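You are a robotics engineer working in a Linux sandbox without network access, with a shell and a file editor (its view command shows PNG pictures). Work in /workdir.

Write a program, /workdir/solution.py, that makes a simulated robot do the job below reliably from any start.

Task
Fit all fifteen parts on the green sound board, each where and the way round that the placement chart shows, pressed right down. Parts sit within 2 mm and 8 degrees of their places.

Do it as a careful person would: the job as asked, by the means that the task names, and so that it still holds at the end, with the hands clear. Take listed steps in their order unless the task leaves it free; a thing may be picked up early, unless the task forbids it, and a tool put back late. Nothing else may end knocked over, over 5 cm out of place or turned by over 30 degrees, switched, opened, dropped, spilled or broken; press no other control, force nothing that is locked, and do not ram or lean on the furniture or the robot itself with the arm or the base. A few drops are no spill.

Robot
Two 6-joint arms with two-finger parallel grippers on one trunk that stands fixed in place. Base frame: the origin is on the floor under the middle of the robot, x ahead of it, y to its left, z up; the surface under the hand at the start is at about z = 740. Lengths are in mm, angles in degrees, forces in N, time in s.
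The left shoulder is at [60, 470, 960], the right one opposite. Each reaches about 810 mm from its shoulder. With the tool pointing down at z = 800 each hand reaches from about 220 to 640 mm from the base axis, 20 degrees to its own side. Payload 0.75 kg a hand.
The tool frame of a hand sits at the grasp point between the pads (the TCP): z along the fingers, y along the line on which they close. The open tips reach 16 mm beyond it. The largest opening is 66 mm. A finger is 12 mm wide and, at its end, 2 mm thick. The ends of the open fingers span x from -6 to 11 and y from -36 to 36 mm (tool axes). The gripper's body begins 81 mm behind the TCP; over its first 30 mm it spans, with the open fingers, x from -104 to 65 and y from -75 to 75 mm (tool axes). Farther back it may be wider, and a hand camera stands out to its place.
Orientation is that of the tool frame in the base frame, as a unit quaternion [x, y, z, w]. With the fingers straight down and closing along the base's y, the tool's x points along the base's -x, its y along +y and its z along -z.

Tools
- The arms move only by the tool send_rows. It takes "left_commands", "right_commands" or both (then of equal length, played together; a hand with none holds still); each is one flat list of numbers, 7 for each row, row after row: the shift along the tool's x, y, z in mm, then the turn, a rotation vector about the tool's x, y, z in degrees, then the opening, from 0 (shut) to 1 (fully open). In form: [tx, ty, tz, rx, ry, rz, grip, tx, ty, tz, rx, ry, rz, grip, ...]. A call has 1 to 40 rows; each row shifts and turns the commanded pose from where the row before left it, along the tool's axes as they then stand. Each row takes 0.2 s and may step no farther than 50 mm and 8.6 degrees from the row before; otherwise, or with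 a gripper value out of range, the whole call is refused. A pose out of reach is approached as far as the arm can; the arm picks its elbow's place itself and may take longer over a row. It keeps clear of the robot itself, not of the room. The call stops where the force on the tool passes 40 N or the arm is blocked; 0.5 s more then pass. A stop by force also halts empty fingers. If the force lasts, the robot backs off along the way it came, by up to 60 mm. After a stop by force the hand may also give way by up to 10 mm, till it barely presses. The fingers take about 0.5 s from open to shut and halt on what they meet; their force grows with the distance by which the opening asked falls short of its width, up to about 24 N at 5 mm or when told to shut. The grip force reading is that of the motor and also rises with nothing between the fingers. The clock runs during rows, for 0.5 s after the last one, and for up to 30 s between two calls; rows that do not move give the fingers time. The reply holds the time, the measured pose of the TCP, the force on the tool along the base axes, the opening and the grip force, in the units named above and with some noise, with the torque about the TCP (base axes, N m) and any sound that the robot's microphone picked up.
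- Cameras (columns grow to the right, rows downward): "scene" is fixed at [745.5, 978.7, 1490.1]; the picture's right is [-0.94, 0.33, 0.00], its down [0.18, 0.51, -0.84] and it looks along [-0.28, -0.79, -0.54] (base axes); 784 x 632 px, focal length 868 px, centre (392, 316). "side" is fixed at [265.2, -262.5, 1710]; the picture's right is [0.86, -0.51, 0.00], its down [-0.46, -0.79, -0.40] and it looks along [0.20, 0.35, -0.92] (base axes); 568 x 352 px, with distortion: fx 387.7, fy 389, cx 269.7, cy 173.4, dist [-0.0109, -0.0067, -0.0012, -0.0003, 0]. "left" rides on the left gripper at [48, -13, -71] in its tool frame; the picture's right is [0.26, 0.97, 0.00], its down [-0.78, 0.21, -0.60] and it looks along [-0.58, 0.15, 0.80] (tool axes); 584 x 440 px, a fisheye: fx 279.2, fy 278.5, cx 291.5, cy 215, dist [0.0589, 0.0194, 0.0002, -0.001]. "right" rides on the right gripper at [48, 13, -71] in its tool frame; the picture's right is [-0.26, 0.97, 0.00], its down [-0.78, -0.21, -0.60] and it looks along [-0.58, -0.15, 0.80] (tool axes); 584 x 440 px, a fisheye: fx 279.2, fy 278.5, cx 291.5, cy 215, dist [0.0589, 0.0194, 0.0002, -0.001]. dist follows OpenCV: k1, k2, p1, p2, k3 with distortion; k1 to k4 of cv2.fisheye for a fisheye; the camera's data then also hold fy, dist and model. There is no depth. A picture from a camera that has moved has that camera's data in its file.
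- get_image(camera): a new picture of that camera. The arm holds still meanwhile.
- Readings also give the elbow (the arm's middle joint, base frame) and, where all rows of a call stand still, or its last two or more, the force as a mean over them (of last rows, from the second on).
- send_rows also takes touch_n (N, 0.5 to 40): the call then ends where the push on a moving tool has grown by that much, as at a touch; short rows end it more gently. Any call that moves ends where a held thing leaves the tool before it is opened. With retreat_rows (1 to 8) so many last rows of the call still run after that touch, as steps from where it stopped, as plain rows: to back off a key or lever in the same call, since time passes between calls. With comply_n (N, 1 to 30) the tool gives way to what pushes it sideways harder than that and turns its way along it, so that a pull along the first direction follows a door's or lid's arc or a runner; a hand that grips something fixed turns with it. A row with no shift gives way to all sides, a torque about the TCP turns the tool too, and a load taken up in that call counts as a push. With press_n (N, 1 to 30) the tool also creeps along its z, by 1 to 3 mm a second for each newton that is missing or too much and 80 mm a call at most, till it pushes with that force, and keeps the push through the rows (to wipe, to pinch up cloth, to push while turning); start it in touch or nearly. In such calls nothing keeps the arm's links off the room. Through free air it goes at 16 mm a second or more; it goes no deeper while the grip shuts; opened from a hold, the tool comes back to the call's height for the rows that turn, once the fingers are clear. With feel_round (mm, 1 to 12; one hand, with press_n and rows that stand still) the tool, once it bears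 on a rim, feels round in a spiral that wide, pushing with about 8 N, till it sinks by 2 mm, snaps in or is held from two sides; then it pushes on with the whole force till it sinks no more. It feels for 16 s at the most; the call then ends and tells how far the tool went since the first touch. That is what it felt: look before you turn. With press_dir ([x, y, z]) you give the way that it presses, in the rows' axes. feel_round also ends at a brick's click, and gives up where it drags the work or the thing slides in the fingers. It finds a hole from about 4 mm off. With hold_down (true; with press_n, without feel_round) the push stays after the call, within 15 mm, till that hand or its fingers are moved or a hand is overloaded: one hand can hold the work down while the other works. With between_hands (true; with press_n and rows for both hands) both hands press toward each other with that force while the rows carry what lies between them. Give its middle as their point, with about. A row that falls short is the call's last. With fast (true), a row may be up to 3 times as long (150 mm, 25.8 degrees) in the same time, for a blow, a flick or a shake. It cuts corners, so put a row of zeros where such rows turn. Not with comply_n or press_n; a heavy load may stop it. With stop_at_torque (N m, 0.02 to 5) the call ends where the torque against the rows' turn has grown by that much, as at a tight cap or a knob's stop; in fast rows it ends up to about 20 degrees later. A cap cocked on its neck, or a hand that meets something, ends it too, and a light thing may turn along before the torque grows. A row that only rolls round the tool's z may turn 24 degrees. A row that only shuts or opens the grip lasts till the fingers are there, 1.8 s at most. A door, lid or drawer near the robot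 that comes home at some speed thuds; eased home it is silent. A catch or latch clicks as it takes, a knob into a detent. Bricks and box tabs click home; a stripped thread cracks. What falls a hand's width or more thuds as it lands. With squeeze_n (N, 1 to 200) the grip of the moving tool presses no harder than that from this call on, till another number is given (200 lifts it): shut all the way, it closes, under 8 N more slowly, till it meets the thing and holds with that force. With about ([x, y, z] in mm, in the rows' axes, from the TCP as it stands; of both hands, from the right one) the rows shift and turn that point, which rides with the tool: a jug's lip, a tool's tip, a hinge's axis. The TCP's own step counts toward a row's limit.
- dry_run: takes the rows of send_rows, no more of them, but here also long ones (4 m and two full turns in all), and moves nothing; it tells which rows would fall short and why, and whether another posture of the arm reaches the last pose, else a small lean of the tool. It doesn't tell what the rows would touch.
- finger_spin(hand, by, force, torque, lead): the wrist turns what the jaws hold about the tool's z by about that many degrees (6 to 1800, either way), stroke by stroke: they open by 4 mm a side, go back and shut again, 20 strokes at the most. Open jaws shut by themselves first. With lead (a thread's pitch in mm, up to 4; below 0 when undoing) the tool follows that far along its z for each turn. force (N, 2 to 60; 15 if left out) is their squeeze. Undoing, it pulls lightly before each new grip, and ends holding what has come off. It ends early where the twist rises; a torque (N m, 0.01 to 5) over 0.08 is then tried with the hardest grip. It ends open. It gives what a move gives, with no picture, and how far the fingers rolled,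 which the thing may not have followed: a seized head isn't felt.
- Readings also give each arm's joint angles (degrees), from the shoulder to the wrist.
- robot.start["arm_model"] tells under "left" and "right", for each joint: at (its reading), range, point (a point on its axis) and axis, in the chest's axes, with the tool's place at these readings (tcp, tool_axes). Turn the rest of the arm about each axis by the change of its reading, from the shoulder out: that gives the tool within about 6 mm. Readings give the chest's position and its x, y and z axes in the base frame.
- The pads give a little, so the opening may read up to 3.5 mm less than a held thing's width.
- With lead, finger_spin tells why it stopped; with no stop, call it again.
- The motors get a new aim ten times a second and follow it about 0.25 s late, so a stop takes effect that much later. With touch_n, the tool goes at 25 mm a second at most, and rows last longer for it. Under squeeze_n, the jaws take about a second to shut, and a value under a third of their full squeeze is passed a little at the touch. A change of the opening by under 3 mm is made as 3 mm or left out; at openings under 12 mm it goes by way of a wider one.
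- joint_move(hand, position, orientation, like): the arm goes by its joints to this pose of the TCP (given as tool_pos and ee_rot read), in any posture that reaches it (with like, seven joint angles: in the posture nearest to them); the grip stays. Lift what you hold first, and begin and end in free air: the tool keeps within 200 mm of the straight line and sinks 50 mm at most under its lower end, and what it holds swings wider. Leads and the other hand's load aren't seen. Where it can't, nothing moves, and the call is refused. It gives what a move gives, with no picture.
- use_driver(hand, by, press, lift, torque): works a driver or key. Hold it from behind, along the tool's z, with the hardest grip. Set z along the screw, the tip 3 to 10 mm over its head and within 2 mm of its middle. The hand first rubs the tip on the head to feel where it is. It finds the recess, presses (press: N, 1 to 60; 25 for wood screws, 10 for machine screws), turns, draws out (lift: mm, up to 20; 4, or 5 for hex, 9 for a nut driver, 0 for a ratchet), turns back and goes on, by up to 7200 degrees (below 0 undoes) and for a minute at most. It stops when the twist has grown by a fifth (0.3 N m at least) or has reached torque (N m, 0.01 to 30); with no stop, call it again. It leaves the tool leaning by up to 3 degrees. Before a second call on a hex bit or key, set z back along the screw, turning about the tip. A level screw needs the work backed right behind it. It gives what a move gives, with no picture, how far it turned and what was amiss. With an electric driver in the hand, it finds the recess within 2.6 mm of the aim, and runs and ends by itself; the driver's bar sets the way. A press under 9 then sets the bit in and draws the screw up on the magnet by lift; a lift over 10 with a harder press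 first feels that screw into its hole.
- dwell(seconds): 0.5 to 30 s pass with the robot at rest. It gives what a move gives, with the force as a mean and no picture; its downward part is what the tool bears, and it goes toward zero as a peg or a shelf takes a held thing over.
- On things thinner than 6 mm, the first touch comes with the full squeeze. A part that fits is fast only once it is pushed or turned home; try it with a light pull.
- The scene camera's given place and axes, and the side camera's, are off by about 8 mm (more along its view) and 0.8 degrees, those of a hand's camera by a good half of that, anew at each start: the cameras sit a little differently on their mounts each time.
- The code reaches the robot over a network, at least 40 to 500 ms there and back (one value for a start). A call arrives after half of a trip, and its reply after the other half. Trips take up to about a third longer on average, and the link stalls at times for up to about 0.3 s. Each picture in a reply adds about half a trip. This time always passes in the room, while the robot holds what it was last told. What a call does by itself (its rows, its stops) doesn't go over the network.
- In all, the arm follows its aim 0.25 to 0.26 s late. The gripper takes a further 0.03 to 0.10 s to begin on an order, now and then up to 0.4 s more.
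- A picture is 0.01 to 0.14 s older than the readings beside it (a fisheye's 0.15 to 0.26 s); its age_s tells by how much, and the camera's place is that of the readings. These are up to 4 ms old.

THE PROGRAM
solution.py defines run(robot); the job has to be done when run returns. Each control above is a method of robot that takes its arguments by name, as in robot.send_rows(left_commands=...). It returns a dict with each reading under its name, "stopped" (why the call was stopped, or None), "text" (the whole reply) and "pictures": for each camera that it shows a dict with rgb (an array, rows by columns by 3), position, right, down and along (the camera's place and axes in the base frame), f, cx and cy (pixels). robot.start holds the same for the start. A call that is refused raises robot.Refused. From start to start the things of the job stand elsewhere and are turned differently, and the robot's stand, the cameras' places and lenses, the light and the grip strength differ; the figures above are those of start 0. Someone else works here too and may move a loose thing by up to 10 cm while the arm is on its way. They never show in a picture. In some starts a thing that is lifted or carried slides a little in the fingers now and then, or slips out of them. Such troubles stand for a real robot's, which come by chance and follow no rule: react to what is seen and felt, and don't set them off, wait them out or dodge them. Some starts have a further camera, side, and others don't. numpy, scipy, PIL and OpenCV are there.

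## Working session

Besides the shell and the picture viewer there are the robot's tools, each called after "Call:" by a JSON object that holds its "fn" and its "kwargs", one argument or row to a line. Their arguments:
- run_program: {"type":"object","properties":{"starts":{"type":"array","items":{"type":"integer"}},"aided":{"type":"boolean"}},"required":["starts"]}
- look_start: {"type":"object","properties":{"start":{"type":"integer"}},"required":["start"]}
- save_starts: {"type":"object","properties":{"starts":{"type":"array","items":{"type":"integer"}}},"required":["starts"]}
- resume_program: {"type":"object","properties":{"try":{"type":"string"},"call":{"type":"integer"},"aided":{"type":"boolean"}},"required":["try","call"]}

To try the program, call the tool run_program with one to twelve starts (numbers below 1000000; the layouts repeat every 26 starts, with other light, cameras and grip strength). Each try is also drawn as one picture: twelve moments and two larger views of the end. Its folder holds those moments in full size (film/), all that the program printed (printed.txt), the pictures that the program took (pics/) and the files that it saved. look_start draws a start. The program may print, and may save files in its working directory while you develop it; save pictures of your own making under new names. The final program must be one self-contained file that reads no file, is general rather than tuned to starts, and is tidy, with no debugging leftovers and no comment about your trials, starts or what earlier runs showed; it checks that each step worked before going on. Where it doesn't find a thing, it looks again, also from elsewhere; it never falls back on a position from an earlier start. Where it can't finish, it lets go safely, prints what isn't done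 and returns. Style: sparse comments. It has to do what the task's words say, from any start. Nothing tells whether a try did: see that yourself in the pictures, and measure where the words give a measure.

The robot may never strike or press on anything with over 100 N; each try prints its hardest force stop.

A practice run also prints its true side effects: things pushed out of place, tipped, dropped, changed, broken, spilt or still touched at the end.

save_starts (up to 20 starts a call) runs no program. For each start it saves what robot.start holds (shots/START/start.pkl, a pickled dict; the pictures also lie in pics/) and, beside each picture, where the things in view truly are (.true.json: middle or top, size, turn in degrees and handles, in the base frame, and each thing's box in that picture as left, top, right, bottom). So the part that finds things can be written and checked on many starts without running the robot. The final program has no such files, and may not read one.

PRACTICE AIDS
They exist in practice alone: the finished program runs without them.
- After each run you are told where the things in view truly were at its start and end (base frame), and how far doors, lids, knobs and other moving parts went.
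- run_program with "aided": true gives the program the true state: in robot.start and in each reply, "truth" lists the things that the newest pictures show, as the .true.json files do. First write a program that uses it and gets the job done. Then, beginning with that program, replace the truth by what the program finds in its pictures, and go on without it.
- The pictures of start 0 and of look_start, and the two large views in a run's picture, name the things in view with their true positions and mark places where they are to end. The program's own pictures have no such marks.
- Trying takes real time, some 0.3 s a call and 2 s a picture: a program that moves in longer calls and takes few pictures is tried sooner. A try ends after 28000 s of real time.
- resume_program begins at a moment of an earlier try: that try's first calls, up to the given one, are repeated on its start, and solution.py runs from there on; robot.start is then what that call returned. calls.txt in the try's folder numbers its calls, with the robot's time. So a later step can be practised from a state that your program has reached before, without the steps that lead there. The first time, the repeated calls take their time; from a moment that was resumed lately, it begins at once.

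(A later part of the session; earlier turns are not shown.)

```bash
cd /workdir && cat src/i_plan.py src/j_look.py
```

```text
# ---------------------------------------------------------------- planning

TIP = np.array([2, 0, 16.0])
HOVER = 45.0
REGRASP = 2.0


def gripper_points():
    """Points on the shut gripper, how they move with the opening, and the room that each wants beneath it."""
    points, depths = [], [-75, -48, -20, 0, 16]
    for z in (16, 13, 10, 6, 2, -3, -8, -14, -20, -27, -34, -41, -48, -57, -66, -75):
        low, high, inner, outer = (np.interp(z, depths, row) for row in (
            [-31, -29, -19, -11, -3.5], [29, 28, 16, 11.5, 7.5], [6, 5, 3, 1, 0], [26, 26, 19, 9, 1.5]))
        ring = [(x, outer) for x in np.linspace(low, high, int((high - low) / 7) + 2)]
        ring += [(x, y) for x in (low, high) for y in np.linspace(inner, outer, int(outer / 8) + 2)[:-1]]
        points += [(x, side * y, z, side / 2) for x, y in ring for side in (-1, 1)]
    for xs, ys, zs in (((-21, 21), np.linspace(-77, 77, 14), (-102, -74)), ((43, 65), (-26, -13, 0, 13, 26), (-95, -72)),
                       ((-104, -80, -60), (-24, -12, 0, 12, 24), (-95,)), ((-116,), (-24, -12, 0, 12, 24), (-105, -143)),
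                       ((-45, 45), (-30, -10, 10, 30), (-130, -165, -200))):
        points += [(x, y, z, 0) for x, y, z in itertools.product(xs, ys, zs)]
    points = np.array(points, np.float32)
    return points[:, :3], points[:, 3:] * Y.astype(np.float32), np.interp(points[:, 2], [-60, 10], [5, 1])


class Space:
    """Tells where a gripper has room, coming from straight above."""

    POINTS, SPREAD, BENEATH = gripper_points()
    # Spare opening, room to the sides, and the cost of making do with them.
    FITS = ((7, 4, 0), (5, 2, .35), (3.5, 1, 1))

    def __init__(self, heights):
        self.heights, self.grown = heights, {}

    def over(self, points, side):
        if side not in self.grown:
            self.grown[side] = cv2.dilate(self.heights, disc(side))
        return points[..., 2] - self.grown[side][cells(points)]

    def room(self, poses, openings, side):
        """The least height of each gripper over what lies within side of it."""
        poses, openings = poses.astype(np.float32), np.broadcast_to(openings, len(poses)).astype(np.float32)
        least = np.empty(len(poses))
        for i in range(0, len(poses), 500):
            T, opening = poses[i:i + 500], openings[i:i + 500, None, None]
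            points = (self.POINTS + opening * self.SPREAD) @ T[:, :3, :3].swapaxes(1, 2) + T[:, None, :3, 3]
            least[i:i + 500] = (self.over(points, side) - self.BENEATH).min(1)
        return least

    def costs(self, arms, poses, widths, grace=0):
        """For each arm and pose the cost of gripping or letting go there, and for each pose the opening."""
        keys = np.round(np.c_[poses[:, :3, 1:3].reshape(-1, 6) * 40, poses[:, :3, 3] * 2, widths] + .123)
        _, first, back = np.unique(keys @ np.sqrt(np.arange(2, 12) + np.pi), return_index=True, return_inverse=True)
        poses, widths, raised = poses[first], widths[first], poses[first]
        raised[:, 2, 3] += HOVER
        free = np.array([np.minimum(*[arm.cal.leeway(arm.cal.joints(T)) for T in (poses, raised)]) for arm in arms])
        tight, openings = np.full(len(poses), np.inf), np.zeros(len(poses))
        reached = free > .8 - grace
        left = np.flatnonzero(reached.any(0) & (poses[:, 2, 2] < -.5 + grace / 8))
        for spare, side, cost in self.FITS:
            opening = np.maximum(widths[left] + spare, 12.5)
            fits = self.room(poses[left], opening, side) >= -grace
            tight[left[fits]], openings[left[fits]] = cost, opening[fits]
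            left = left[~fits]
        return (np.where(reached, np.maximum(1 - free / 12, 0) ** 2 * 1.3, np.inf) + tight)[:, back], openings[back]

    def open_spots(self, middle):
        """Free places on the mat, near the given one, to set a part down."""
        points = grid(290, 500, -420, 320, 10, TABLE)
        clear = cv2.distanceTransform((self.heights < TABLE + 1).astype(np.uint8), cv2.DIST_L2, 5)[cells(points)]
        merit = np.where(clear > 32, np.minimum(clear, 75) - .16 * norm(points - middle, axis=-1), -np.inf)
        spots = []
        while len(spots) < 5 and merit.max() > -np.inf:
            spots.append(points[np.unravel_index(merit.argmax(), merit.shape)])
            merit[norm(points - spots[-1], axis=-1) < 55] = -np.inf
        return spots


@functools.lru_cache(16)
def grasps(kind, offset):
    """Tool frames in the part's frame, and for each the width held, a cost, and its azimuth."""
    shape, found = PARTS[kind], []
    tall = shape.high[2]
    for azimuth in range(offset, 360, 15 if kind in ROUND else 90):
        up, width = lying(kind, azimuth)[2], np.ptp(shape.hull @ rz(azimuth)[:, 1])
        table = (up, (shape.hull @ up).min() + 1.35)
        for lean, camera_up in itertools.product((22, 30, 38, 45, 52, 60, 72, 90, 110, 128, 135, 142), (0, 1)):
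            R = leaning(azimuth, lean, camera_up)
            usual = max(tall / 2 + 3 * R[2, 2], 5.5)
            for height in [usual] + [tall - 9] * int(lean < 65 and tall - 9 > usual + 2):
                def deepest(normal, floor):
                    return (height * normal[2] - 5.5 * abs(normal @ R[:, 0]) - floor) / max(-normal @ R[:, 2], .01)
                standing = min(6, deepest(Z, 2) if lean < 90 else deepest(-Z, 1.35 - tall))
                depths = [min(standing, deepest(*table))]
                for depth in depths + [standing] * int(standing > depths[0] + 1.5):
                    cost = .08 * max(3 - depth, 0) + .02 * (height - usual) + .25 * (lean < 60 and not camera_up)
                    if depth > -3.6:
                        found.append((frame(height * Z + depth * R[:, 2] - R @ TIP, R), width, cost, azimuth))
    return [np.array(column) for column in zip(*found)]


def loose_grasps(part):
    """Like grasps, but askew, end to end or tilted: good only for moving a lying part into the open."""
    hull, middle = part.hull, apply(part.T, Z * part.shape.high[2] / 2)
    round_, found = part.kind in ROUND, []
    for skew, lean, camera_up in itertools.product(range(0, 360, 15), (0, 14, 28, 40, 50), (0, 1)):
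        azimuth, off = heading(part.T[:3, 2]) + skew, abs(wrap(2 * skew)) / 2
        if round_ and 30 < off < 75:
            continue
        for tilt in (0, -12, 12, -24, 24) if round_ and off <= 15 else (0, -10, 10):
            R = turn(tilt * rz(azimuth)[:, 0]) @ leaning(azimuth, lean, camera_up)
            across = (hull - middle) @ R[:, 1]
            width, centre = np.ptp(across), middle + R[:, 1] * (across.max() + across.min()) / 2
            droop = 5.5 * abs(R[2, 0]) + (width / 2 + 4) * abs(R[2, 1])
            deep = min((centre[2] - droop - hull[:, 2].min() - 1.35) / -R[2, 2], 5)
            shallow = 1 if round_ or off > 45 else (centre[2] - 5.5 * abs(R[2, 0]) - hull[:, 2].max() + 7) / -R[2, 2]
            for depth, shift in itertools.product({deep, min(deep, shallow, 1)}, (0, -4, 4, 8)[:3 + (np.ptp(hull @ rz(azimuth)[:, 0]) > 27)]):
                if depth > (-.5 if round_ and off < 45 else -9):
                    tip = centre + depth * R[:, 2] + shift * rz(azimuth)[:, 0]
                    cost = min(off, 90 - off) / 25 + .6 * (off > 45) + abs(tilt) / (50 if round_ else 14)
                    found.append((inverse(part.T) @ frame(tip - R @ TIP, R), width,
                                  cost + abs(shift) / 8 + .08 * max(3 - depth, 0)))
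    return [np.array(column) for column in zip(*found)]


Step = collections.namedtuple("Step", "cost arm grasp opening goal release last")


class Route:
    """The cheapest way to seat a part, with stops on the mat to take it anew where needed."""

    def __init__(self, arms, space, part, seat):
        self.arms, self.space, self.part = arms, space, part
        roll = int(heading(-part.T[2, :3]) + 360.5) % 15 if part.kind in ROUND else 0
        self.frames, self.widths, self.fees, self.azimuths = grasps(part.kind, roll)
        pick, self.openings = space.costs(arms, part.T @ self.frames, self.widths)
        self.pick = pick + self.fees + 2 * abs((part.T @ self.frames)[:, 2, 1])
        self.seats = np.array([seat] + [seat @ frame(R=rz(180))] * (part.kind in EITHER_WAY))
        self.spots = space.open_spots([370, seat[1, 3] / 3, TABLE])

    def first_step(self):
        """None when there is no way."""
        steps = [self.cheapest(self.pick, self.frames, self.openings, self.seats, self.widths, 0, True)]
        if steps[0].cost > REGRASP and self.spots:
            poses, values = self.stops()
            steps += [self.by_way_of(poses[:, :, r], values[..., r], self.pick, self.frames, self.openings, self.widths)
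                      for r in range(poses.shape[2]) if np.isfinite(values[..., r]).any()]
            if self.pick.min() > .7 and abs(self.part.T[2, 2]) < .7:
                r = (poses[0, 0, :, 2, :3] @ self.part.T[2, :3]).argmax()
                frames, widths, fees = loose_grasps(self.part)
                pick, openings = self.space.costs(self.arms, self.part.T @ frames, widths)
                steps.append(self.by_way_of(poses[:, :, r], values[..., r], pick + fees + .3, frames, openings, widths, .45))
        best = min(steps, key=lambda step: step.cost)
        return best if np.isfinite(best.cost) else None

    def cheapest(self, pick, frames, openings, goals, widths, onward, last):
        tools = goals[:, None] @ frames
        put, releases = self.space.costs(self.arms, tools.reshape(-1, 4, 4), np.tile(widths, len(goals)))
        total = pick[:, None] + put.reshape(-1, *tools.shape[:2]) + np.reshape(onward, (-1, 1))
        a, k, g = np.unravel_index(total.argmin(), total.shape)
        return Step(total.min(), self.arms[a], frames[g], openings[g], goals[k], releases[k * len(frames) + g], last)

    def by_way_of(self, poses, values, pick, frames, openings, widths, tilt=.02):
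        tools = poses[0, 0] @ frames
        suited = np.flatnonzero(np.isfinite(pick).any(0) & (tools[:, 2, 2] < -.55) & (abs(tools[:, 2, 1]) < tilt))
        g = suited[np.argsort(pick[:, suited].min(0))[:16]]
        if not len(g):
            return Step(np.inf, *[None] * 6)
        return self.cheapest(pick[:, g], frames[g], openings[g], poses.reshape(-1, 4, 4), widths[g], values + REGRASP, False)

    def stops(self):
        """Poses on the mat by spot, yaw and rest, and what it costs to seat the part from each."""
        kind, frames, arms = self.part.kind, self.frames, self.arms
        rests = [lying(kind, roll) for roll in np.unique(self.azimuths)] + [rx(180)] * (kind != "voice module")
        rests = np.array([resting(kind, R, 0 * Z).T for R in rests])
        tools = rests[:, None] @ frames
        rest, grasp = np.nonzero((tools[..., 2, 2] < -.55) & (abs(tools[..., 2, 1]) < .02))
        poses = np.array([[frame(spot, rz(yaw)) for yaw in range(0, 360, 15)] for spot in self.spots])[:, :, None] @ rests
        tools = poses[:, :, rest] @ frames[grasp]
        hold = self.space.costs(arms, tools.reshape(-1, 4, 4), np.tile(self.widths[grasp], len(self.spots) * 24))[0]
        hold = hold.reshape(len(arms), *tools.shape[:3])
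        onward = np.min([self.space.costs(arms, T @ frames, self.widths)[0] for T in self.seats], 0)
        for _ in range(3):
            taken = (hold + self.fees[grasp] + onward[:, None, None, grasp]).min(0)
            values = np.stack([taken[..., rest == r].min(-1, initial=np.inf) for r in range(len(rests))], -1)
            # A part seldom lands just as meant, so its neighbours in yaw count too.
            values = .7 * values + .15 * sum(np.minimum(np.roll(values, k, 1), values + 2) for k in (-1, 1))
            values += .03 * np.arange(len(self.spots))[:, None, None]
            np.minimum.at(onward.T, grasp, (hold + values[..., rest] + REGRASP).min((1, 2)).T)
        return poses, values


# ---------------------------------------------------------------- looking and moving among the things

STANCES = np.array([leaning(a, lean, up) for a in range(0, 360, 15) for lean in range(0, 71, 10) for up in (0, 1)])


def body_points(arm, q):
    """Points on the gripper, the forearm and what is held."""
    T, joints, _ = chain(arm.hand, q + arm.cal.zeros)
    points = (Space.POINTS + arm.opening * Space.SPREAD)[::3]
    points = np.vstack([points, arm.held.hull[::4]]) if arm.held else points
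    forearm = np.linspace(joints[2], joints[3], 8)[:, None] + 30 * SLABS
    return apply(arm.cal.base, np.vstack([apply(T, points), *forearm]))


def steepness(sights):
    return -np.arccos(-sights[:, 2]) * 1.5


def novelty(sights, views, target):
    """How much each line of sight adds to those of the views."""
    earlier = np.array([(target - v.T[:3, 3]) / norm(target - v.T[:3, 3]) for v in views])
    apart = np.arccos(np.clip(sights @ earlier.T, -1, 1)).min(1)
    return 2 * np.minimum(apart, .95) - 4 * np.maximum(sights[:, 2] + .6, 0)


class Bench:
    """The arms, and what is known of the things on the table."""

    def __init__(self, robot):
        self.arms = [Arm(robot, hand) for hand in SIDE]
        self.fixtures, self.loose, self.unknown, self.seated = [], [], [], {}
        self.clutter, self.surveys = relief([]) + 60, 0
        self.board = self.atlas = None
        self.fixed_views = [View(d) for name, d in robot.start["pictures"].items() if name not in SIDE]

    def things(self, without=None):
        return [t for t in self.fixtures + self.loose + list(self.seated.values()) if t is not without]

    def space(self, without=None, besides=()):
        return Space(np.maximum(self.clutter, relief(self.things(without) + self.unknown + list(besides))))

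    def other(self, arm):
        return self.arms[arm is self.arms[0]]

    def missing(self):
        wanted = collections.Counter(kind for name, (kind, _, _) in SLOTS.items() if name not in self.seated)
        return wanted - collections.Counter(part.kind for part in self.loose)

    def travel(self, arm, q, alone=True):
        """Go to these joint angles, with the shoulder raised on the way as far as the things and the other arm ask."""
        other = self.other(arm)
        if alone and not other.parked:
            self.travel(other, other.REST, False)
        if leeway(q) < -2:
            raise Setback(f"out of the {arm.hand} arm's reach")
        space, others, ways = self.space(), cKDTree(body_points(other, other.q)), []
        for lift in (0, 4, 8, 14, 22, 32, 45):
            path = [arm.q - lift * np.eye(6)[1], q - lift * np.eye(6)[1], q][2 * (lift == 0):]
            samples = np.vstack([np.linspace(a, b, int(abs(b - a).max() / 4) + 2) for a, b in zip([arm.q] + path, path)])
            points = np.array([body_points(arm, k) for k in samples])
            room = np.minimum(space.over(points, 8), others.query(points, distance_upper_bound=99)[0] - 15).min(1)
            gone, left = (norm(points - points[i], axis=-1).max(1) for i in (0, -1))
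            lack = (np.minimum(np.minimum(room[0] + .2 * gone, room[-1] + .2 * left) - 4, 40) - room).max()
            ways.append((lack, path, room.min() > min(room[0], room[-1], 10) - 6))
            if lack <= 0:
                break
        _, path, safe = min(ways, key=lambda way: way[0])
        if not safe:
            raise Setback(f"no clear way for the {arm.hand} arm")
        arm.follow(path, 36 if arm.held else 48, 4)

    def vantages(self, arm, target, distances):
        """Joint angles from which the hand's camera sees the target, with the lines of sight and the distances."""
        mount = arm.cal.mount
        sights = np.tile(STANCES @ mount[:3, :3] @ [0, -.25, .968], (len(distances), 1))
        distances = np.repeat(distances, len(STANCES))
        poses = np.tile([frame(target - R @ mount[:3, 3], R) for R in STANCES], (len(distances) // len(STANCES), 1, 1))
        poses[:, :3, 3] -= sights * distances[:, None]
        q = arm.cal.joints(poses)
        good = (arm.cal.leeway(q) > 5) & (q[:, 2] > 35) & (q[:, 4] + arm.cal.zeros[4] > 15) & (sights[:, 2] < -.4)
        good[good] = self.space().room(poses[good], WIDEST, 14) > 16
        return q[good], sights[good], distances[good]

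    def look_from(self, arm, q):
        arm.opening = WIDEST
        self.travel(arm, q)
        return arm.look()

    def look_at(self, target, distance, merit):
        """A picture of the target from about that distance, along a line of sight of high merit."""
        options = []
        for arm in self.arms:
            q, sights, far = self.vantages(arm, target, distance * np.array([1, 1.2, 1.5, 2]))
            if len(q):
                ways, back = np.unique(sights.round(1), axis=0, return_inverse=True)
                value = merit(ways / norm(ways, axis=1, keepdims=True))[back.ravel()] - 1.5 * np.log(far)
                value -= abs(q - arm.q).max(1) / 350 + .4 * arm.parked
                options.append((value.max(), arm, q[value.argmax()]))
        if not options:
            raise Setback("a place could not be looked at")
        return self.look_from(*max(options, key=lambda option: option[0])[1:])

    def calibrate(self, arm, board, first):
        """Fit the arm's errors to sightings of the board from varied postures; the board's frame and the sightings."""
        q, sights, far = self.vantages(arm, board[:3, 3], np.arange(140, 340, 20))
        q = q[np.argsort(far / -sights[:, 2])]
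        chosen, views = [], []
        for group in (q[abs(q[:, 5]) < 90], q[abs(q[:, 5]) >= 90]):
            near = group[:max(len(group) // 3, 12)]
            picks = list(near[:1])
            while 0 < len(picks) < 4:
                picks.append(near[np.min([norm((near - p) * [2, 1, 1, 1, 2, 1], axis=1) for p in picks], 0).argmax()])
            chosen += sorted(picks, key=lambda p: p[5])
        for number, q in enumerate(chosen + list(q[1:25:4])):
            if number >= len(chosen) and len(arm.cal.sightings) >= 7:
                break
            view = self.look_from(arm, q)
            found = find_holes(view.at(inverse(board) @ view.T))
            if found:
                if first and not views:
                    board = frame(np.r_[(view.T @ inverse(found[0].T))[:2, 3], BOARD_TOP], board[:3, :3])
                views.append(found[0])
                arm.cal.sightings.append((arm.q, found[0].T))
                arm.cal.fit(board)
        return board, views

    def find_board(self):
        for arm in self.arms:
            self.travel(arm, arm.REST, False)
        views = self.fixed_views
        for _ in range(3):
            board = max(map(spot_board, views), key=lambda guess: guess[0])[1]
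            if board is not None:
                self.clutter = relief([]) + 60 + 200 * (grid(*AREA, 1)[..., 0] > board[0, 3] + 125).astype(np.float32)
                seen = []
                for arm in sorted(self.arms, key=lambda arm: norm(shoulder(arm.hand) - board[:3, 3])):
                    arm.cal = Calibration(arm.hand)
                    board, sightings = self.calibrate(arm, board, not seen)
                    seen += sightings
                if min(len(arm.cal.sightings) for arm in self.arms) >= 4:
                    self.board, self.atlas = board, Atlas(seen)
                    self.fixtures = [Thing("holder", HOLDER, board)]
                    return
            views = [self.look_at(np.array([500, y, TABLE]), 350, steepness) for y in (-250, 0, 250)]
        raise Setback("the sound board was not found")

    def inspect(self, place, kinds):
        """Look at the place from close by and several sides; the part that lies there, or None."""
        levels, beside_edge = footing(place, relief(self.fixtures))
        target, things = np.r_[place[:2], np.mean(levels) + 8], self.things()
        views = [self.look_at(target, 125, steepness)]
        for _ in range(2):
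            views.append(self.look_at(target, 125, lambda sights: novelty(sights, views, target)))
        fits = rough_fits(place, levels, beside_edge, views, things, kinds)
        if fits[0][0] <= 0:
            return None
        candidates = [thing for score, thing in fits[:5] if score > .7 * fits[0][0]]
        while True:
            part, _, lead, rival = recognise(candidates, beside_edge, views, things)
            if lead > 600 or len(views) == 5 or part.kind == rival.kind and part.kind in ROUND & EITHER_WAY:
                break
            candidates = [part, rival]
            views.append(self.look_at(part.centre, 125, lambda sights: 2 * telling(part, rival, sights)
                                      + .5 * novelty(sights, views, target)))
        patches = [facing(view, part, things, 5) for view in views]
        part = slide(levelled(part, levels), patches)
        matches = [match(patch, part) for patch in patches]
        if max(matches) > 1.5 and matches[-1] > -1:
            self.loose.append(part)
            return part
        return None

    def survey(self):
        """Look over the table, keep the parts that still lie where they did, and search for the others."""
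        rng = np.random.default_rng(self.surveys)
        way = np.r_[rng.normal(size=2) * .4 * (self.surveys > 0), -1]
        targets = [(-170, -320), (110, -320), (110, -110), (-170, -110), (-170, 110), (110, 110), (110, 320), (-170, 320)]
        views = [self.look_at(np.r_[self.board[:2, 3] + target + rng.normal(size=2) * 25 * (self.surveys > 0), TABLE],
                              280, lambda sights: 3 * sights @ way / norm(way)) for target in targets]
        self.surveys += 1
        self.fixtures[1:] = find_pads(views)
        self.loose = [part for part in self.loose if sum(match(facing(view, part, self.things(part)), part)
                                                         for view in nearest(views, part.centre, 15)[:2]) > 1]
        self.clutter, spots = odd_places(views, self.things())
        self.unknown = [Thing("unknown", LUMP, frame(place)) for mass, place in spots if mass > .45]
        doubts = 0
        for mass, place in spots:
            if not self.missing() or doubts == 6:
                break
            if any(norm((place - t.centre)[:2]) < 16 for t in self.loose + list(self.seated.values())):
                continue
            near = nearest(views, place, 20)[:3]
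            if not near or mass < .5 and rough_fits(place, *footing(place, relief(self.fixtures)), near, self.things(),
                                                    self.missing())[0][0] < 50:
                continue
            try:
                doubts += not self.inspect(place, {SLOTS[name][0] for name in SLOTS if name not in self.seated})
            except Setback as setback:
                print(setback)
        self.unknown = [t for t in self.unknown if all(norm((t.centre - p.centre)[:2]) > 22 for p in self.loose)]
```

```bash
cd /workdir && cat xlog.py dev.py build.py t_hold.py; ls runs
```

```text
# ---- development wrapper
import pickle, time, traceback, os
class Stop(BaseException): pass
LOG = dict(views=[], events=[], states={}, moves=[])
CFG = dict(steps=99, setbacks=8, restore=None, minutes=100)
ST = dict(n=0, t=0, truth=[], t0=time.time(), job=None, steps=0, setbacks=0, pictures=None)
np.set_printoptions(precision=1, suppress=True, linewidth=200)
_print = print
def say(*a):
    with open('log.txt', 'a') as f: _print(f"[{ST['n']} {(time.time() - ST['t0']) / 60:.0f}m]", *a, file=f)
def print(*a): say('!!', *a)
def plain(t): return t and (t.kind, t.T.copy())
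def ev(kind, **k): LOG['events'].append(dict(k, what=kind, n=ST['n'], t=ST['t']))
class Spy:
    def __init__(s, r): s.r, s.start, s.Refused = r, r.start, r.Refused
    def send_rows(s, **k):
        ST['n'] += 1; r = s.r.send_rows(**k); ST['t'] = r['time_s']; h = list(k)[0][:-9]
        LOG['moves'].append((ST['n'], h, r['time_s'], r[h + '_tool_pos'], r[h + '_contact_force'], r[h + '_width'], r['stopped'], [l for l in r['text'].split('\n') if 'heard' in l]))
        if 'heard' in r['text'] and 'snap' not in r['text']: say('heard', LOG['moves'][-1][-1])
        return r
    def get_image(s, **k):
        ST['n'] += 1; r = s.r.get_image(**k); ST['truth'] = r.get('truth', []); return r
def wrap_(cls, name, after=None, before=None):
    f = getattr(cls, name) if cls else globals()[name]
    def g(*a, **k):
        if before: before(*a, **k)
        r = f(*a, **k)
        if after: after(r, *a, **k)
        return r
    setattr(cls, name, g) if cls else globals().__setitem__(name, g)
def face(t):
    u = t.T[2, :3]; return f'tilt {np.degrees(np.arccos(np.clip(u[2], -1, 1))):.0f} roll {heading(-u):.0f} yaw {heading(t.T[:3, 2] if abs(u[2]) < .8 else t.T[:3, 0]):.0f}'
def state(j):
    return dict(n=ST['n'], board=j.board, marks=(j.atlas.marks, j.atlas.patterns) if not LOG['states'] else None, clutter=j.clutter[::2, ::2].astype(np.float16), order=list(j.order), surveys=j.surveys,
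                lists={k: [plain(t) for t in getattr(j, k)] for k in ('fixtures', 'loose', 'unknown')}, seated={k: plain(t) for k, t in j.seated.items()},
                arms=[dict(x=a.cal.x, q=a.q, aim=a.aim, slack=a.slack, opening=a.opening, camera_bias=a.camera_bias, width=a.width) for a in j.arms])
def thing_(p): return Thing(p[0], dict(PARTS, holder=HOLDER, pad=PAD, unknown=LUMP)[p[0]], p[1])
def restore(j, S, marks):
    j.board, j.order, j.surveys = S['board'], S['order'], S['surveys']; j.atlas = Atlas.__new__(Atlas); j.atlas.marks, j.atlas.patterns = marks
    j.clutter = S['clutter'].astype(np.float32).repeat(2, 0).repeat(2, 1)[:-1, :-1]
    for k, l in S['lists'].items(): setattr(j, k, [thing_(p) for p in l])
    j.seated = {k: thing_(p) for k, p in S['seated'].items()}
    for a, d in zip(j.arms, S['arms']): d = dict(d); a.cal.set(d.pop('x')); a.__dict__.update(d)
def on_look(v, arm):
    LOG['views'].append(dict(n=ST['n'], hand=arm.hand, T=v.T, q=arm.q.copy(), width=arm.width, truth=ST['truth'], tools={a.hand: a.pose for a in ST['job'].arms},
                             widths={a.hand: a.width for a in ST['job'].arms}, held={a.hand: plain(a.held) for a in ST['job'].arms}, things=[plain(t) for t in ST['job'].things()]))
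wrap_(Arm, 'look', on_look)
wrap_(Bench, '__init__', before=lambda s, r: ST.update(job=s))
wrap_(Bench, 'calibrate', lambda r, s, arm, *a: say('cal', arm.hand, len(r[1]), len(arm.cal.sightings), r[0][:2, 3], abs(arm.cal.misses(r[0])).max(0).round(2).tolist() if r[1] else ''))
wrap_(None, 'recognise', lambda r, *a: ST.update(rec=(int(r[1]), int(r[2]), r[3].kind, len(a[2]))))
wrap_(None, 'match', lambda r, *a: ST.setdefault('m', []).append(round(float(r), 1)))
def on_inspect(r, s, place, kinds):
    ev('inspect', place=place, part=plain(r))
    if not r or ST['steps'] or ST['rec'][1] < 600 and r.kind not in ROUND & EITHER_WAY: say('inspect', (place - s.board[:3, 3]).round(), r and (r.kind, face(r)), ST.get('rec'), ST.get('m', [])[-3:])
wrap_(Bench, 'inspect', on_inspect, lambda *a: ST.update(rec=None))
wrap_(Bench, 'survey', lambda r, s: say('survey', dict(s.missing()), len(s.fixtures), [(t.centre - s.board[:3, 3])[:2].round().tolist() for t in s.unknown]))
def on_step(s, name, step, part):
    if ST['steps'] >= CFG['steps'] or time.time() - ST['t0'] > 60 * CFG['minutes']: raise Stop
    ST['steps'] += 1; LOG['states'][ST['n']] = state(s); T = part.T @ step.grasp
    ev('step', name=name, part=plain(part), grasp=step.grasp, goal=step.goal, hand=step.arm.hand, last=step.last, opening=step.opening, release=step.release)
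    say(name, 'FIT' if step.last else 'via', step.arm.hand, f'cost {step.cost:.1f} lean {np.degrees(np.arccos(-T[2, 2])):.0f} open {step.opening:.0f} at', (part.centre - s.board[:3, 3]).round(), face(part))
wrap_(Job, 'carry_out', before=on_step)
wrap_(Job, 'pick', lambda r, s, part, step: (ev('picked', origin=r, part=plain(part), held=plain(step.arm.held), width=step.arm.width), CFG.get('verbose') and say(' picked', 'width', step.arm.width, round(np.ptp(step.arm.held.hull[:, 1]), 1), 'off', gap(r, part.T @ step.grasp))))
def on_hold(r, held, shots):
    ev('hold', before=plain(held), after=plain(r), shots=len(shots)); d = np.r_[r.centre - held.centre, gap(r.T, held.T)[3:]]
    if CFG.get('verbose') or abs(d[:3]).max() > 2 or abs(d[3:]).max() > 6: say(' show', d)
wrap_(None, 'fit_held', on_hold)
wrap_(None, 'sidestep', lambda r, held, *a: (ev('hold', before=plain(held), after=plain(held.at(shifted(held.T, r))), shots=1), (CFG.get('verbose') or norm(r) > 1.3) and say(' own', r)))
wrap_(Job, 'confirm', lambda r, s, part, step: (ev('confirm', ok=r, before=ST['was'], after=plain(part)), (CFG.get('verbose') or not r) and say(' confirm', r, gap(part.T, ST['was'][1]), ST['m'][0])), lambda s, part, step: ST.update(was=plain(part), m=[]))
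wrap_(Atlas, 'correct', lambda r, s, v: (ev('atlas', before=v.T, after=r.T), CFG.get('verbose') and say(' atlas', gap(r.T, v.T))))
def on_lower(r, arm, point, target):
    ev('lower', left=r, miss=apply(arm.pose, point) - target)
    if r > .8 or CFG.get('verbose') or norm((apply(arm.pose, point) - target)[:2]) > 1: say(' lower', apply(arm.pose, point) - target)
wrap_(Arm, 'lower', on_lower)
_push = Arm.push
def push_(arm, point, target, forces):
    out, g = [], _push(arm, point, target, forces)
    try:
        for f, d in zip(forces, g):
            out.append((f, (apply(arm.pose, point) - target).round(1).tolist())); yield d
    finally:
        g.close(); ev('push', out=out, snapped=arm.snapped); say(' push', 'SNAP' if arm.snapped else 'no', ' '.join(f'{-o[1][2]:.1f}' for o in out), 'xy', out and out[-1][1][:2])
Arm.push = push_
wrap_(Job, 'standing', lambda r, s, name, views: (ev('standing', name=name, height=r), (r is None or abs(r) > .6) and say(' standing', name, r and round(r, 1))))
def on_recover(s):
    ST['setbacks'] += 1
    if ST['setbacks'] > CFG['setbacks']: raise Stop
wrap_(Job, 'recover', before=on_recover)
_run = run
def run(robot):
    if CFG['restore']:
        S, marks = pickle.loads(CFG['restore']); ST['n'] = S['n']; robot.start.setdefault('pictures', {})
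        for h in SIDE: robot.start['pictures'].setdefault(h, dict(position=[0, 0, 0]))
        survey, regret = Bench.survey, Job.regret
        Bench.find_board = lambda s: restore(s, S, marks)
        Bench.survey = lambda s: setattr(Bench, 'survey', survey); Job.regret = lambda s, n: 0
    try: _run(Spy(robot))
    except Stop: say('stopped early')
    except Exception: print(traceback.format_exc()[-900:])
    finally:
        j = ST['job']; say('end; seated', len(j.seated)); _print('seated', len(j.seated), 'steps', ST['steps'], 'setbacks', ST['setbacks'], f"{(time.time() - ST['t0']) / 60:.0f} min")
        if j.atlas: LOG['marks'] = (j.atlas.marks, j.atlas.patterns); LOG['states'][ST['n']] = state(j); LOG['cal'] = {a.hand: a.cal.x for a in j.arms}
        pickle.dump(LOG, open('log.pkl', 'wb'))
import pickle,time,sys,glob,json,os
for _f in sorted(glob.glob('/workdir/src/[a-y]_*.py')): exec(compile(open(_f).read(),_f,'exec'))
np.set_printoptions(precision=2,suppress=True,linewidth=200)
def loadview(f):
    d=json.load(open(f[:-4]+'.json'));d['rgb']=cv2.imread(f)[...,::-1].copy();return View(d)
def save(im,f='/tmp/m.png'): cv2.imwrite(f,np.ascontiguousarray(np.clip(im,0,255).astype(np.uint8)[...,::-1]))
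def tile(ims,cols):
    h=max(i.shape[0] for i in ims);w=max(i.shape[1] for i in ims)
    ims=[np.pad(i,((0,h-i.shape[0]),(0,w-i.shape[1]),(0,0))) for i in ims]
    while len(ims)%cols: ims.append(ims[0]*0)
    return np.vstack([np.hstack(ims[i:i+cols]) for i in range(0,len(ims),cols)])
def truths(s):
    th={}
    for f in sorted(glob.glob(f'/workdir/shots/{s}/pics/*.true.json')):
        for t in json.load(open(f))['things']: th[(t['name'],tuple(t['centre']))]=t
    return list(th.values())
def calview(s,h,d):
    x,bias=pickle.load(open('/workdir/calx.pkl','rb'))[s,h];C=Calibration(h);C.set(x);v=View(d)
    q=ik(h,shifted(v.T,-bias)@inverse(nominal_mount(h)))
    if q is None:return None
    return v.at(C.tool(q)@C.mount)
def zoom(v,p,r=24,n=260,up=Z):
    d=np.array(p,float)-v.T[:3,3];d/=norm(d);a=np.cross(d,up);a/=norm(a);b=np.cross(d,a)
    g=np.linspace(-r,r,n);P=np.array(p)+g[None,:,None]*a+g[:,None,None]*b
    uv=v.project(P).astype(np.float32);return cv2.remap(v.rgb,uv[...,0],uv[...,1],cv2.INTER_CUBIC)
BOARDS={s:(522,-20) for s in range(26)}
for _s in (1,4,6,7,11,17,19,20,24):BOARDS[_s]=(522,-120)
BOARDS.update({5:(572,-70),9:(572,-120),14:(572,-20),22:(522,-220)})
KIND={'amplifier module':'amplifier','audio transformer':'transformer','buzzer':'buzzer','choke coil':'choke','film capacitor':'film cap','large capacitor':'large cap','power jack':'jack','relay':'relay','small capacitor':'small cap','terminal block':'terminal','voice module':'voice module','volume control':'volume'}
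def plot(series,w=260,h=260,title=''):
    im=np.full((h,w,3),255,np.uint8);al=np.vstack([np.c_[x,y] for x,y in series]);lo,hi=al.min(0),al.max(0);hi=hi+1e-9
    cols=[(200,0,0),(0,140,0),(0,0,220),(200,120,0),(150,0,150),(0,150,150),(0,0,0)]
    for k,(x,y) in enumerate(series):
        p=((np.c_[x,y]-lo)/(hi-lo)*[w-20,-(h-40)]+[10,h-20]).astype(np.int32)
        cv2.polylines(im,[p],False,cols[k%7],1,cv2.LINE_AA)
        for a in p: cv2.circle(im,tuple(map(int,a)),2,cols[k%7],-1)
    cv2.putText(im,f'{title} x {lo[0]:.2f}..{hi[0]:.2f} y {lo[1]:.2f}..{hi[1]:.2f}',(2,12),0,.35,(0,0,0),1);return im
def loadlog(p):
    L=pickle.load(open(f'/workdir/runs/{p}/log.pkl','rb'));out=[]
    for tag,d in L['views']:
        v=View.__new__(View);v.__dict__.update(d);out.append((tag,v))
    return L,out
def overlay(view,thing,things=(),n=200,r=None,others=()):
    r=r or thing.shape.radius+2;p=thing.centre
    d=p-view.T[:3,3];d/=norm(d);a=np.cross(d,[.02,0,1]);a/=norm(a);b=np.cross(d,a)
    g=np.linspace(-r,r,n);P=p+g[None,:,None]*a+g[:,None,None]*b
    uv=view.project(P).astype(np.float32);im=cv2.remap(view.rgb,uv[...,0],uv[...,1],cv2.INTER_CUBIC)
    im=(np.clip(im*view.gains*1.1,0,255)/255)**.8*255
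    for t,col in [(thing,(255,0,255))]+[(o,(255,255,0)) for o in others]:
        f=t.shape.cast(t.T,view.T[:3,3],P-view.T[:3,3])[1]
        e=(f!=np.roll(f,1,0))|(f!=np.roll(f,1,1));e&=(np.indices(f.shape).sum(0)%4<2);im[e]=col
    return im.astype(np.uint8)
def rest_pose(shape,R,p,z=TABLE):
    c=np.vstack([np.array(list(itertools.product(*zip(q['low'],q['high'])))) for q in shape.pieces])@R.T
    m=R@shape.middle;return frame([p[0]-m[0],p[1]-m[1],z-c[:,2].min()],R)

def prep(s):
    L,V=loadlog(f'020_start{s}')
    for tag,v in V:
        v.slack=.6
        if tag=='fixed': continue
        C=Calibration(v.hand);C.set(L['cal'][v.hand][0]);v.free=np.pad(np.ones(np.subtract(v.rgb.shape[:2],8),np.uint8),4);v.free=clear_pixels(v,C.mount,v.width)
    off=L['board'][:3,3]-np.r_[BOARDS[s],754]
    L['parts']=[(KIND[t['name']],np.array(t['centre'])+off,t) for t in L['truth'] if t['name'] in KIND]
    return L,V
SHAPES=dict(PARTS,holder=HOLDER,pad=PAD,unknown=LUMP)
def th(p): return p and Thing(p[0],SHAPES[p[0]],p[1])
class Log:
    def __init__(s,run):
        s.dir=f'/workdir/runs/{run}';s.L=pickle.load(open(s.dir+'/log.pkl','rb'));s.V={d['n']:d for d in s.L['views']};s.E=s.L['events']
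        s.files=sorted(glob.glob(s.dir+'/pics/*.png'),key=lambda f:int(os.path.basename(f).split('_')[0]))[-len(s.V):];s.files=dict(zip(s.V,s.files))
        s.start=int(run.split('start')[1].split('_')[0]);s.board=list(s.L['states'].values())[0]['board'] if s.L['states'] else None
    def view(s,n):
        d=s.V[n];v=loadview(s.files[n]);v.T=d['T'];v.free=clear_pixels(v,inverse(d['tools'][d['hand']])@v.T,d['width']);return v
    def things(s,n): return [th(p) for p in s.V[n]['things']]
    def shot(s,n,hand,slack):
        d=s.V[n];back=inverse(d['tools'][hand]);v=s.view(n);v=v.at(back@v.T);v.slack=slack
        return v,[Thing('hand',gripper(d['widths'][hand]+1),np.eye(4))]+[t.at(back@t.T) for t in s.things(n)]
    def truth(s,n,kind):
        off=s.board[:3,3]-np.r_[BOARDS[s.start%26],754]
        return [(np.array(t['centre'])+off,t) for t in s.V[n]['truth'] if KIND.get(t['name'])==kind]
    def holds(s):
        for e in s.E:
            if e['what']=='hold':
                ns=[n for n in s.V if n<=e['n']][-e['shots']:];hand=s.V[ns[-1]]['hand'];yield e,ns,hand
import sys,glob,pickle,base64
# build.py            -> clean solution.py
# build.py "dict(..)" [try call] [extra.py] -> with the logging wrapper (and a restored state)
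s=''.join(open(f).read() for f in sorted(glob.glob('/workdir/src/[a-y]_*.py')))
a=sys.argv[1:];extra=[x for x in a if x.endswith('.py')];a=[x for x in a if x not in extra]
if a:
    s+=open('/workdir/xlog.py').read()+f'CFG.update({a[0]})\n'
    if len(a)>1:
        import zlib
        L=pickle.load(open(f'/workdir/runs/{a[1]}/log.pkl','rb'));S=dict(L['states'][int(a[2])],marks=None)
        s+=f"import zlib,base64\nCFG['restore']=zlib.decompress(base64.b64decode({base64.b64encode(zlib.compress(pickle.dumps((S,(L['marks'][0],[p.round() for p in L['marks'][1]])))))!r}))\n"
s+=''.join(open(f).read() for f in extra)
open('/workdir/solution.py','w').write(s)
exec(open('/workdir/dev.py').read())
G=Log(sys.argv[1]);want=list(map(int,sys.argv[2:]));ims=[];seen=set()
for e,ns,hand in G.holds():
    if e['n'] not in want or (e['n'] in seen): continue
    seen.add(e['n'])
    for n in ns:
        v,things=G.shot(n,hand,.6);ims.append(overlay(v,th(e['after']),n=250,r=24,others=things[:1]))
        tr=G.truth(n,e['after'][0]);T=G.V[n]['tools'][hand]
        if tr: print(n,[(apply(inverse(T),p)-th(e['after']).centre).round(1) for p,t in tr],tr[0][1]['tilt'],face(th(e['after']).at(T@e['after'][1])) if 0 else '')
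save(tile(ims,4))
002_start1
004_start0
005_start0
006_start0
007_start0
008_start0
009_start0
010_start0
011_start0
012_start0
012_start18
013_start0
014_start0
015_start0
016_start0
017_start0
018_start0
019_start0
019_start13
019_start2
019_start21
020_start0
020_start13
020_start2
020_start22
020_start4
020_start9
021_start13
021_start2
022_start2
023_start0
024_start2
024_start22
025_start2
025_start22
025_start6
025_start9
026_start1
026_start2
026_start22
026_start6
```

```bash
cd /workdir && for s in 2 22; do echo == $s; cut -c1-170 runs/026_start$s/log.txt; done
```

```text
== 2
[20 2m] cal left 8 8 [524.8 -11.1] [0.24, 0.33, 0.23, 0.03, 0.09, 0.14]
[39 3m] cal right 8 8 [524.8 -11.1] [0.76, 0.8, 0.51, 0.17, 0.16, 0.21]
[151 15m] survey {} 3 [[-255.0, 317.0], [-273.0, 333.0]]
[151 17m] BZ1 FIT right cost 0.3 lean 52 open 24 at [-94. -56.  -6.] tilt 90 roll 32 yaw -180
[153 17m]  confirm True [-2.   0.7  0.  -0.   0.   1. ] 1.3
[159 17m]  lower [0.3 0.3 0.3]
[161 17m]  picked width 15.8 17.0 off [ 0.6  0.3  0.4 -0.7  0.5  0.1]
[167 18m]  show [-2.4 -0.6  2.5 -1.5  1.1  2.9]
[171 18m]  own [1.2 0.2 0.7]
[171 18m]  atlas [0.  0.5 0.2 0.3 0.3 0.2]
[174 18m]  lower [-0.7 -1.   0.1]
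[182 18m]  push SNAP 0.8 1.2 2.3 2.3 3.3 5.4 8.5 xy [-1.1, -0.9]
[184 18m] T1 FIT right cost 1.4 lean 38 open 29 at [ -22. -315.   -6.] tilt 90 roll 0 yaw 54
[186 18m]  confirm True [ 1.9 -0.5  0.   0.  -0.  -0.6] 4.6
[191 18m]  lower [0.5 0.3 3.8]
[191 18m] !! the fingers did not get down round the transformer
[209 19m] survey {} 3 [[233.0, 379.0], [253.0, 383.0]]
[209 19m] T1 via right cost 2.1 lean 18 open 29 at [ -20. -315.   -6.] tilt 90 roll 0 yaw 54
[212 20m]  confirm True [-1.6  0.1  0.  -0.   0.   0.7] 3.8
[220 20m]  lower [-1.2 -0.7 -1.1]
[222 20m]  picked width 21.0 22.0 off [-1.1 -0.2 -1.1 -0.1 -0.2 -0.1]
[224 20m]  own [1.1 0.4 0.7]
[232 20m]  lower [0.5 0.4 1.9]
[234 20m] T1 FIT right cost 0.1 lean 45 open 29 at [-144.  -65.   -6.] tilt 90 roll -0 yaw -90
[236 20m]  confirm True [ 1.2 -1.4  0.  -0.  -0.  -0.9] 0.6
[244 21m]  lower [ 0.3  0.2 -0.3]
[246 21m]  picked width 21.0 22.0 off [ 0.9  0.  -0.2 -0.3  0.5  0.1]
[252 21m]  show [  -1.2    0.4    1.1 -127.7   -0.3  124.2]
[255 21m]  own [-1.  -0.3 -0.6]
[255 21m]  atlas [-0.1 -0.4  0.2  0.1 -0.1 -0.1]
[263 22m]  lower [ 0.9 -0.5  0.9]
[268 22m]  push no -1.2 -1.3 -1.4 -1.1 xy [0.2, -2.6]
[273 22m]  lower [-0.4  1.5  0.3]
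[278 22m]  push no -0.8 -0.8 -1.1 -1.2 xy [-0.1, 1.4]
[286 22m]  lower [-0.2 -0.1  0.3]
[291 23m]  push no -0.9 -0.9 -0.9 -1.0 xy [-0.3, -0.3]
[299 23m]  show [   0.9    0.2    1.2  131.9    1.2 -122.1]
[302 23m]  own [-0.  -0.6 -0.1]
[302 23m]  atlas [-0.1 -0.5 -0.1  0.1 -0.1 -0.1]
[310 24m]  lower [-0.4  1.9  0.1]
[315 24m]  push no -0.6 -0.8 0.5 0.5 xy [-0.6, 0.0]
[316 24m]  lower [-1.5 -4.3 -0.1]
[321 24m]  push no -13.0 -6.4 -8.5 -7.4 xy [-2.5, -0.2]
[325 24m]  lower [0.6 1.3 4. ]
[330 24m]  push no -0.4 -0.5 -0.7 -0.6 xy [-0.9, -0.8]
[338 25m]  show [   0.5    0.6    1.8  132.1    1.9 -121.8]
[341 25m]  own [-0.1 -0.6 -0.1]
[341 25m]  atlas [ 0.2 -0.3 -0.2  0.  -0.1 -0.1]
[347 25m]  lower [-0.3  1.5  0. ]
[353 25m]  push no -0.3 -0.2 1.1 1.1 1.1 xy [-0.2, -0.2]
[354 25m]  lower [-2.3 -3.9 -0.6]
[359 26m]  push no -14.8 -9.2 -9.3 -9.8 xy [-1.7, -1.1]
[362 26m]  lower [ 2.2 -0.4  7.7]
[367 26m]  push no -3.2 -0.2 -0.1 -0.1 xy [-0.2, 0.0]
[372 26m]  lower [-0.4 -0.4 -0.2]
[377 26m]  push no -0.2 -0.2 -0.2 -0.2 xy [0.3, 0.0]
[378 26m]  lower [ 2.3 -4.8 -0.4]
[383 26m]  push no -6.9 -2.6 -2.6 -1.5 xy [-2.4, 0.4]
[385 26m] !! the pins of T1 did not find their holes: putting it back
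[393 27m]  lower [1.2 1.5 2.9]
[395 27m] T1 FIT right cost 0.1 lean 45 open 29 at [-143.  -66.   -6.] tilt 90 roll -0 yaw -91
[403 27m] inspect [-143.  -66.   -6.] ('transformer', 'tilt 90 roll -0 yaw -90') (26505, 11755, 'transformer', 3) [4.2, 1.7, 3.6]
[403 27m]  confirm False [0. 0. 0. 0. 0. 0.] 4.2
[403 27m] T1 FIT right cost 0.1 lean 45 open 29 at [-142.  -61.   -6.] tilt 90 roll -0 yaw -90
[405 27m]  confirm True [ 0.9  1.1  0.   0.  -0.  -0.1] 1.8
[413 28m]  lower [-0.4  0.   0. ]
[415 28m]  picked width 21.0 22.0 off [-0.8 -0.1 -0.3  0.3 -0.2  0.1]
[421 28m]  show [   1.7    0.5   -2.6 -127.8   -1.3  125.6]
[421 28m] !! the transformer cannot be fitted as it is held: putting it back
[429 28m]  lower [ 0.2 -0.2  0.2]
[431 28m] T1 FIT right cost 0.1 lean 45 open 29 at [-141.  -60.   -6.] tilt 90 roll -0 yaw -90
[433 28m]  confirm True [-0.4 -0.6  0.   0.  -0.  -0.3] 1.7
[440 29m]  lower [-0.9 -0.4 -1.2]
[442 29m]  picked width 21.0 22.0 off [-0.7 -0.2 -0.9 -0.2 -0.1  0.2]
[448 29m]  show [   1.     0.6   -2.4 -129.    -0.7  125. ]
[448 29m] !! the transformer cannot be fitted as it is held: putting it back
[455 30m]  lower [-1.  -0.9 -0.1]
[457 30m] stopped early
[457 30m] end; seated 1
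== 22
[21 2m] cal right 8 8 [ 519.6 -233. ] [0.41, 0.09, 0.28, 0.14, 0.12, 0.06]
[47 3m] cal left 7 7 [ 519.6 -233. ] [0.26, 0.16, 0.27, 0.05, 0.15, 0.06]
[89 7m] inspect [280. 239.  -8.] None None [5.4, 5.4, 4.4]
[96 8m] inspect [-118.   47.   -8.] None None [5.4, 5.4, 4.4]
[158 15m] inspect [ -26. -115.   -8.] None None [3.8, 5.1, 4.8]
[170 16m] inspect [-136.   57.   -8.] None None [4.3, 4.2, 1.8]
[176 17m] inspect [-98.  45.  -8.] None None [4.3, 4.2, 1.8]
[176 17m] survey {'large cap': 1, 'voice module': 1} 3 [[280.0, 239.0], [-118.0, 47.0], [226.0, 247.0]]
[176 18m] L1 via right cost 2.2 lean 20 open 22 at [92. 12. -7.] tilt 90 roll -98 yaw 9
[178 18m]  confirm True [ 0.5 -0.   0.   0.   0.  -0.7] 4.7
[184 18m]  lower [-1.   0.5 -0.4]
[186 18m]  picked width 13.7 14.9 off [ 0.   1.6 -0.8 -0.3  0.5  0.1]
[188 18m]  own [-0.9 -0.  -0.5]
[194 19m]  lower [-0.8 -0.7  0.2]
[196 19m] L1 FIT right cost 0.2 lean 52 open 22 at [-167.  162.   -7.] tilt 90 roll -98 yaw 180
[198 19m]  confirm True [ 1.2 -0.1  0.  -0.   0.  -1.5] 3.3
[205 19m]  lower [ 0.2 -0.1 -0.3]
[207 19m]  picked width 13.7 14.9 off [ 0.9  1.2  0.1  0.1 -0.3 -0.2]
[213 20m]  show [-0.3 -0.1  0.4  0.3 -0.3 -2.5]
[216 20m]  own [-0.5  0.3 -0.2]
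[216 20m]  atlas [-0.   0.3 -0.2 -0.1  0.1  0. ]
[220 20m]  lower [-0.5  0.3  0.2]
[226 20m]  push no 0.6 1.0 1.0 1.0 1.0 xy [0.9, -1.9]
[230 20m]  lower [-0.5  0.2 -0.3]
[237 20m]  push SNAP 0.4 0.6 0.7 1.4 3.5 7.3 xy [-1.0, -0.8]
[239 20m] T1 via right cost 2.0 lean 19 open 29 at [  95. -322.   -2.] tilt 91 roll -179 yaw 49
[241 21m]  confirm True [ 0.1  0.3  0.  -0.   0.  -0. ] 4.7
[247 21m]  lower [0.  0.6 0.3]
[249 21m]  picked width 20.8 22.0 off [ 0.9 -0.3  0.1  0.3  0.9 -0.2]
[251 21m]  own [0.3 0.1 0.2]
[260 21m]  lower [0.8 0.4 1.7]
[262 21m] T1 FIT right cost 0.0 lean 52 open 29 at [-165.  142.   -6.] tilt 90 roll 180 yaw 165
[264 21m]  confirm True [ 1.1 -0.2  0.  -0.   0.   0.2] 2.3
[271 22m]  lower [-0.4 -0.4 -0.5]
[273 22m]  picked width 20.8 22.0 off [ 0.4  0.2 -0.2  0.4  0.  -0.2]
[279 22m]  show [  -0.6   -0.7   -0.2  108.2   -1.7 -143. ]
[283 23m]  own [ 0.6 -8.4 -1. ]
[290 23m]  show [   6.3   -0.3   -8.8 -141.1   -3.9 -110.4]
[290 23m] !! the transformer cannot be fitted as it is held: putting it back
[296 24m]  lower [-0.1 -0.4  0.2]
[298 24m] T1 FIT right cost 0.0 lean 52 open 29 at [-164.  142.   -6.] tilt 90 roll 180 yaw 165
[300 24m]  confirm True [ 0.5  0.4  0.   0.  -0.   0.4] 2.3
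[306 24m]  lower [-0.3 -0.9  0. ]
[308 24m]  picked width 20.8 22.0 off [-0.1  0.4 -0.1  0.2 -0.2  0.2]
[314 25m]  show [   0.4   -0.1   -1.4  107.5   -0.9 -143.9]
[318 25m]  own [ 0.1 -0.1  0.1]
[318 25m]  atlas [ 0.1  0.5 -0.2  0.1  0.3  0.1]
[324 25m]  lower [ 0.7  0.9 -0.1]
[330 25m]  push no 0.4 0.9 0.8 0.7 0.6 xy [0.5, -1.1]
[331 25m]  lower [-2.9 -2.1 -0.4]
[336 26m]  push no -7.4 -5.6 -5.7 -6.1 xy [-0.7, -0.5]
[343 26m]  lower [ 0.1  0.1 -0.7]
[350 26m]  push no 0.2 0.6 1.3 1.3 1.4 1.7 xy [1.2, -0.9]
[358 27m]  show [   1.4    0.1   -0.2 -101.5    0.1  147.2]
[361 27m]  own [-1.1  0.1 -0.6]
[361 27m]  atlas [-0.1  0.7 -0.1  0.1  0.2  0.1]
[367 27m]  lower [ 0.   1.  -0.3]
[376 27m]  push SNAP -0.0 0.6 1.1 1.3 1.3 2.4 4.9 6.4 xy [-0.1, -0.7]
[378 27m] C1 via right cost 3.1 lean 40 open 44 at [ -46. -116.   -5.] tilt 90 roll 90 yaw 6
[380 28m]  confirm True [ 0.8  0.4  0.  -0.  -0.  -0.2] 3.1
[387 28m]  lower [-0.3  0.2  0.2]
[389 28m]  picked width 35.8 36.8 off [-0.2  0.1  0.1 -0.2 -0.9 -0.1]
[391 28m]  own [-0.4 -0.1 -0.2]
[397 28m]  lower [0.3 1.3 0.3]
[399 28m] C1 FIT right cost 0.0 lean 38 open 25 at [-169.  168.   -5.] tilt 90 roll 90 yaw -90
[407 29m] inspect [-169.  168.   -5.] ('large cap', 'tilt 90 roll 126 yaw -90') (34670, 5772, 'large cap', 3) [4.2, 1.9, 3.9]
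[407 29m]  confirm False [0. 0. 0. 0. 0. 0.] -2.9
[407 29m] stopped early
[407 29m] end; seated 2
```

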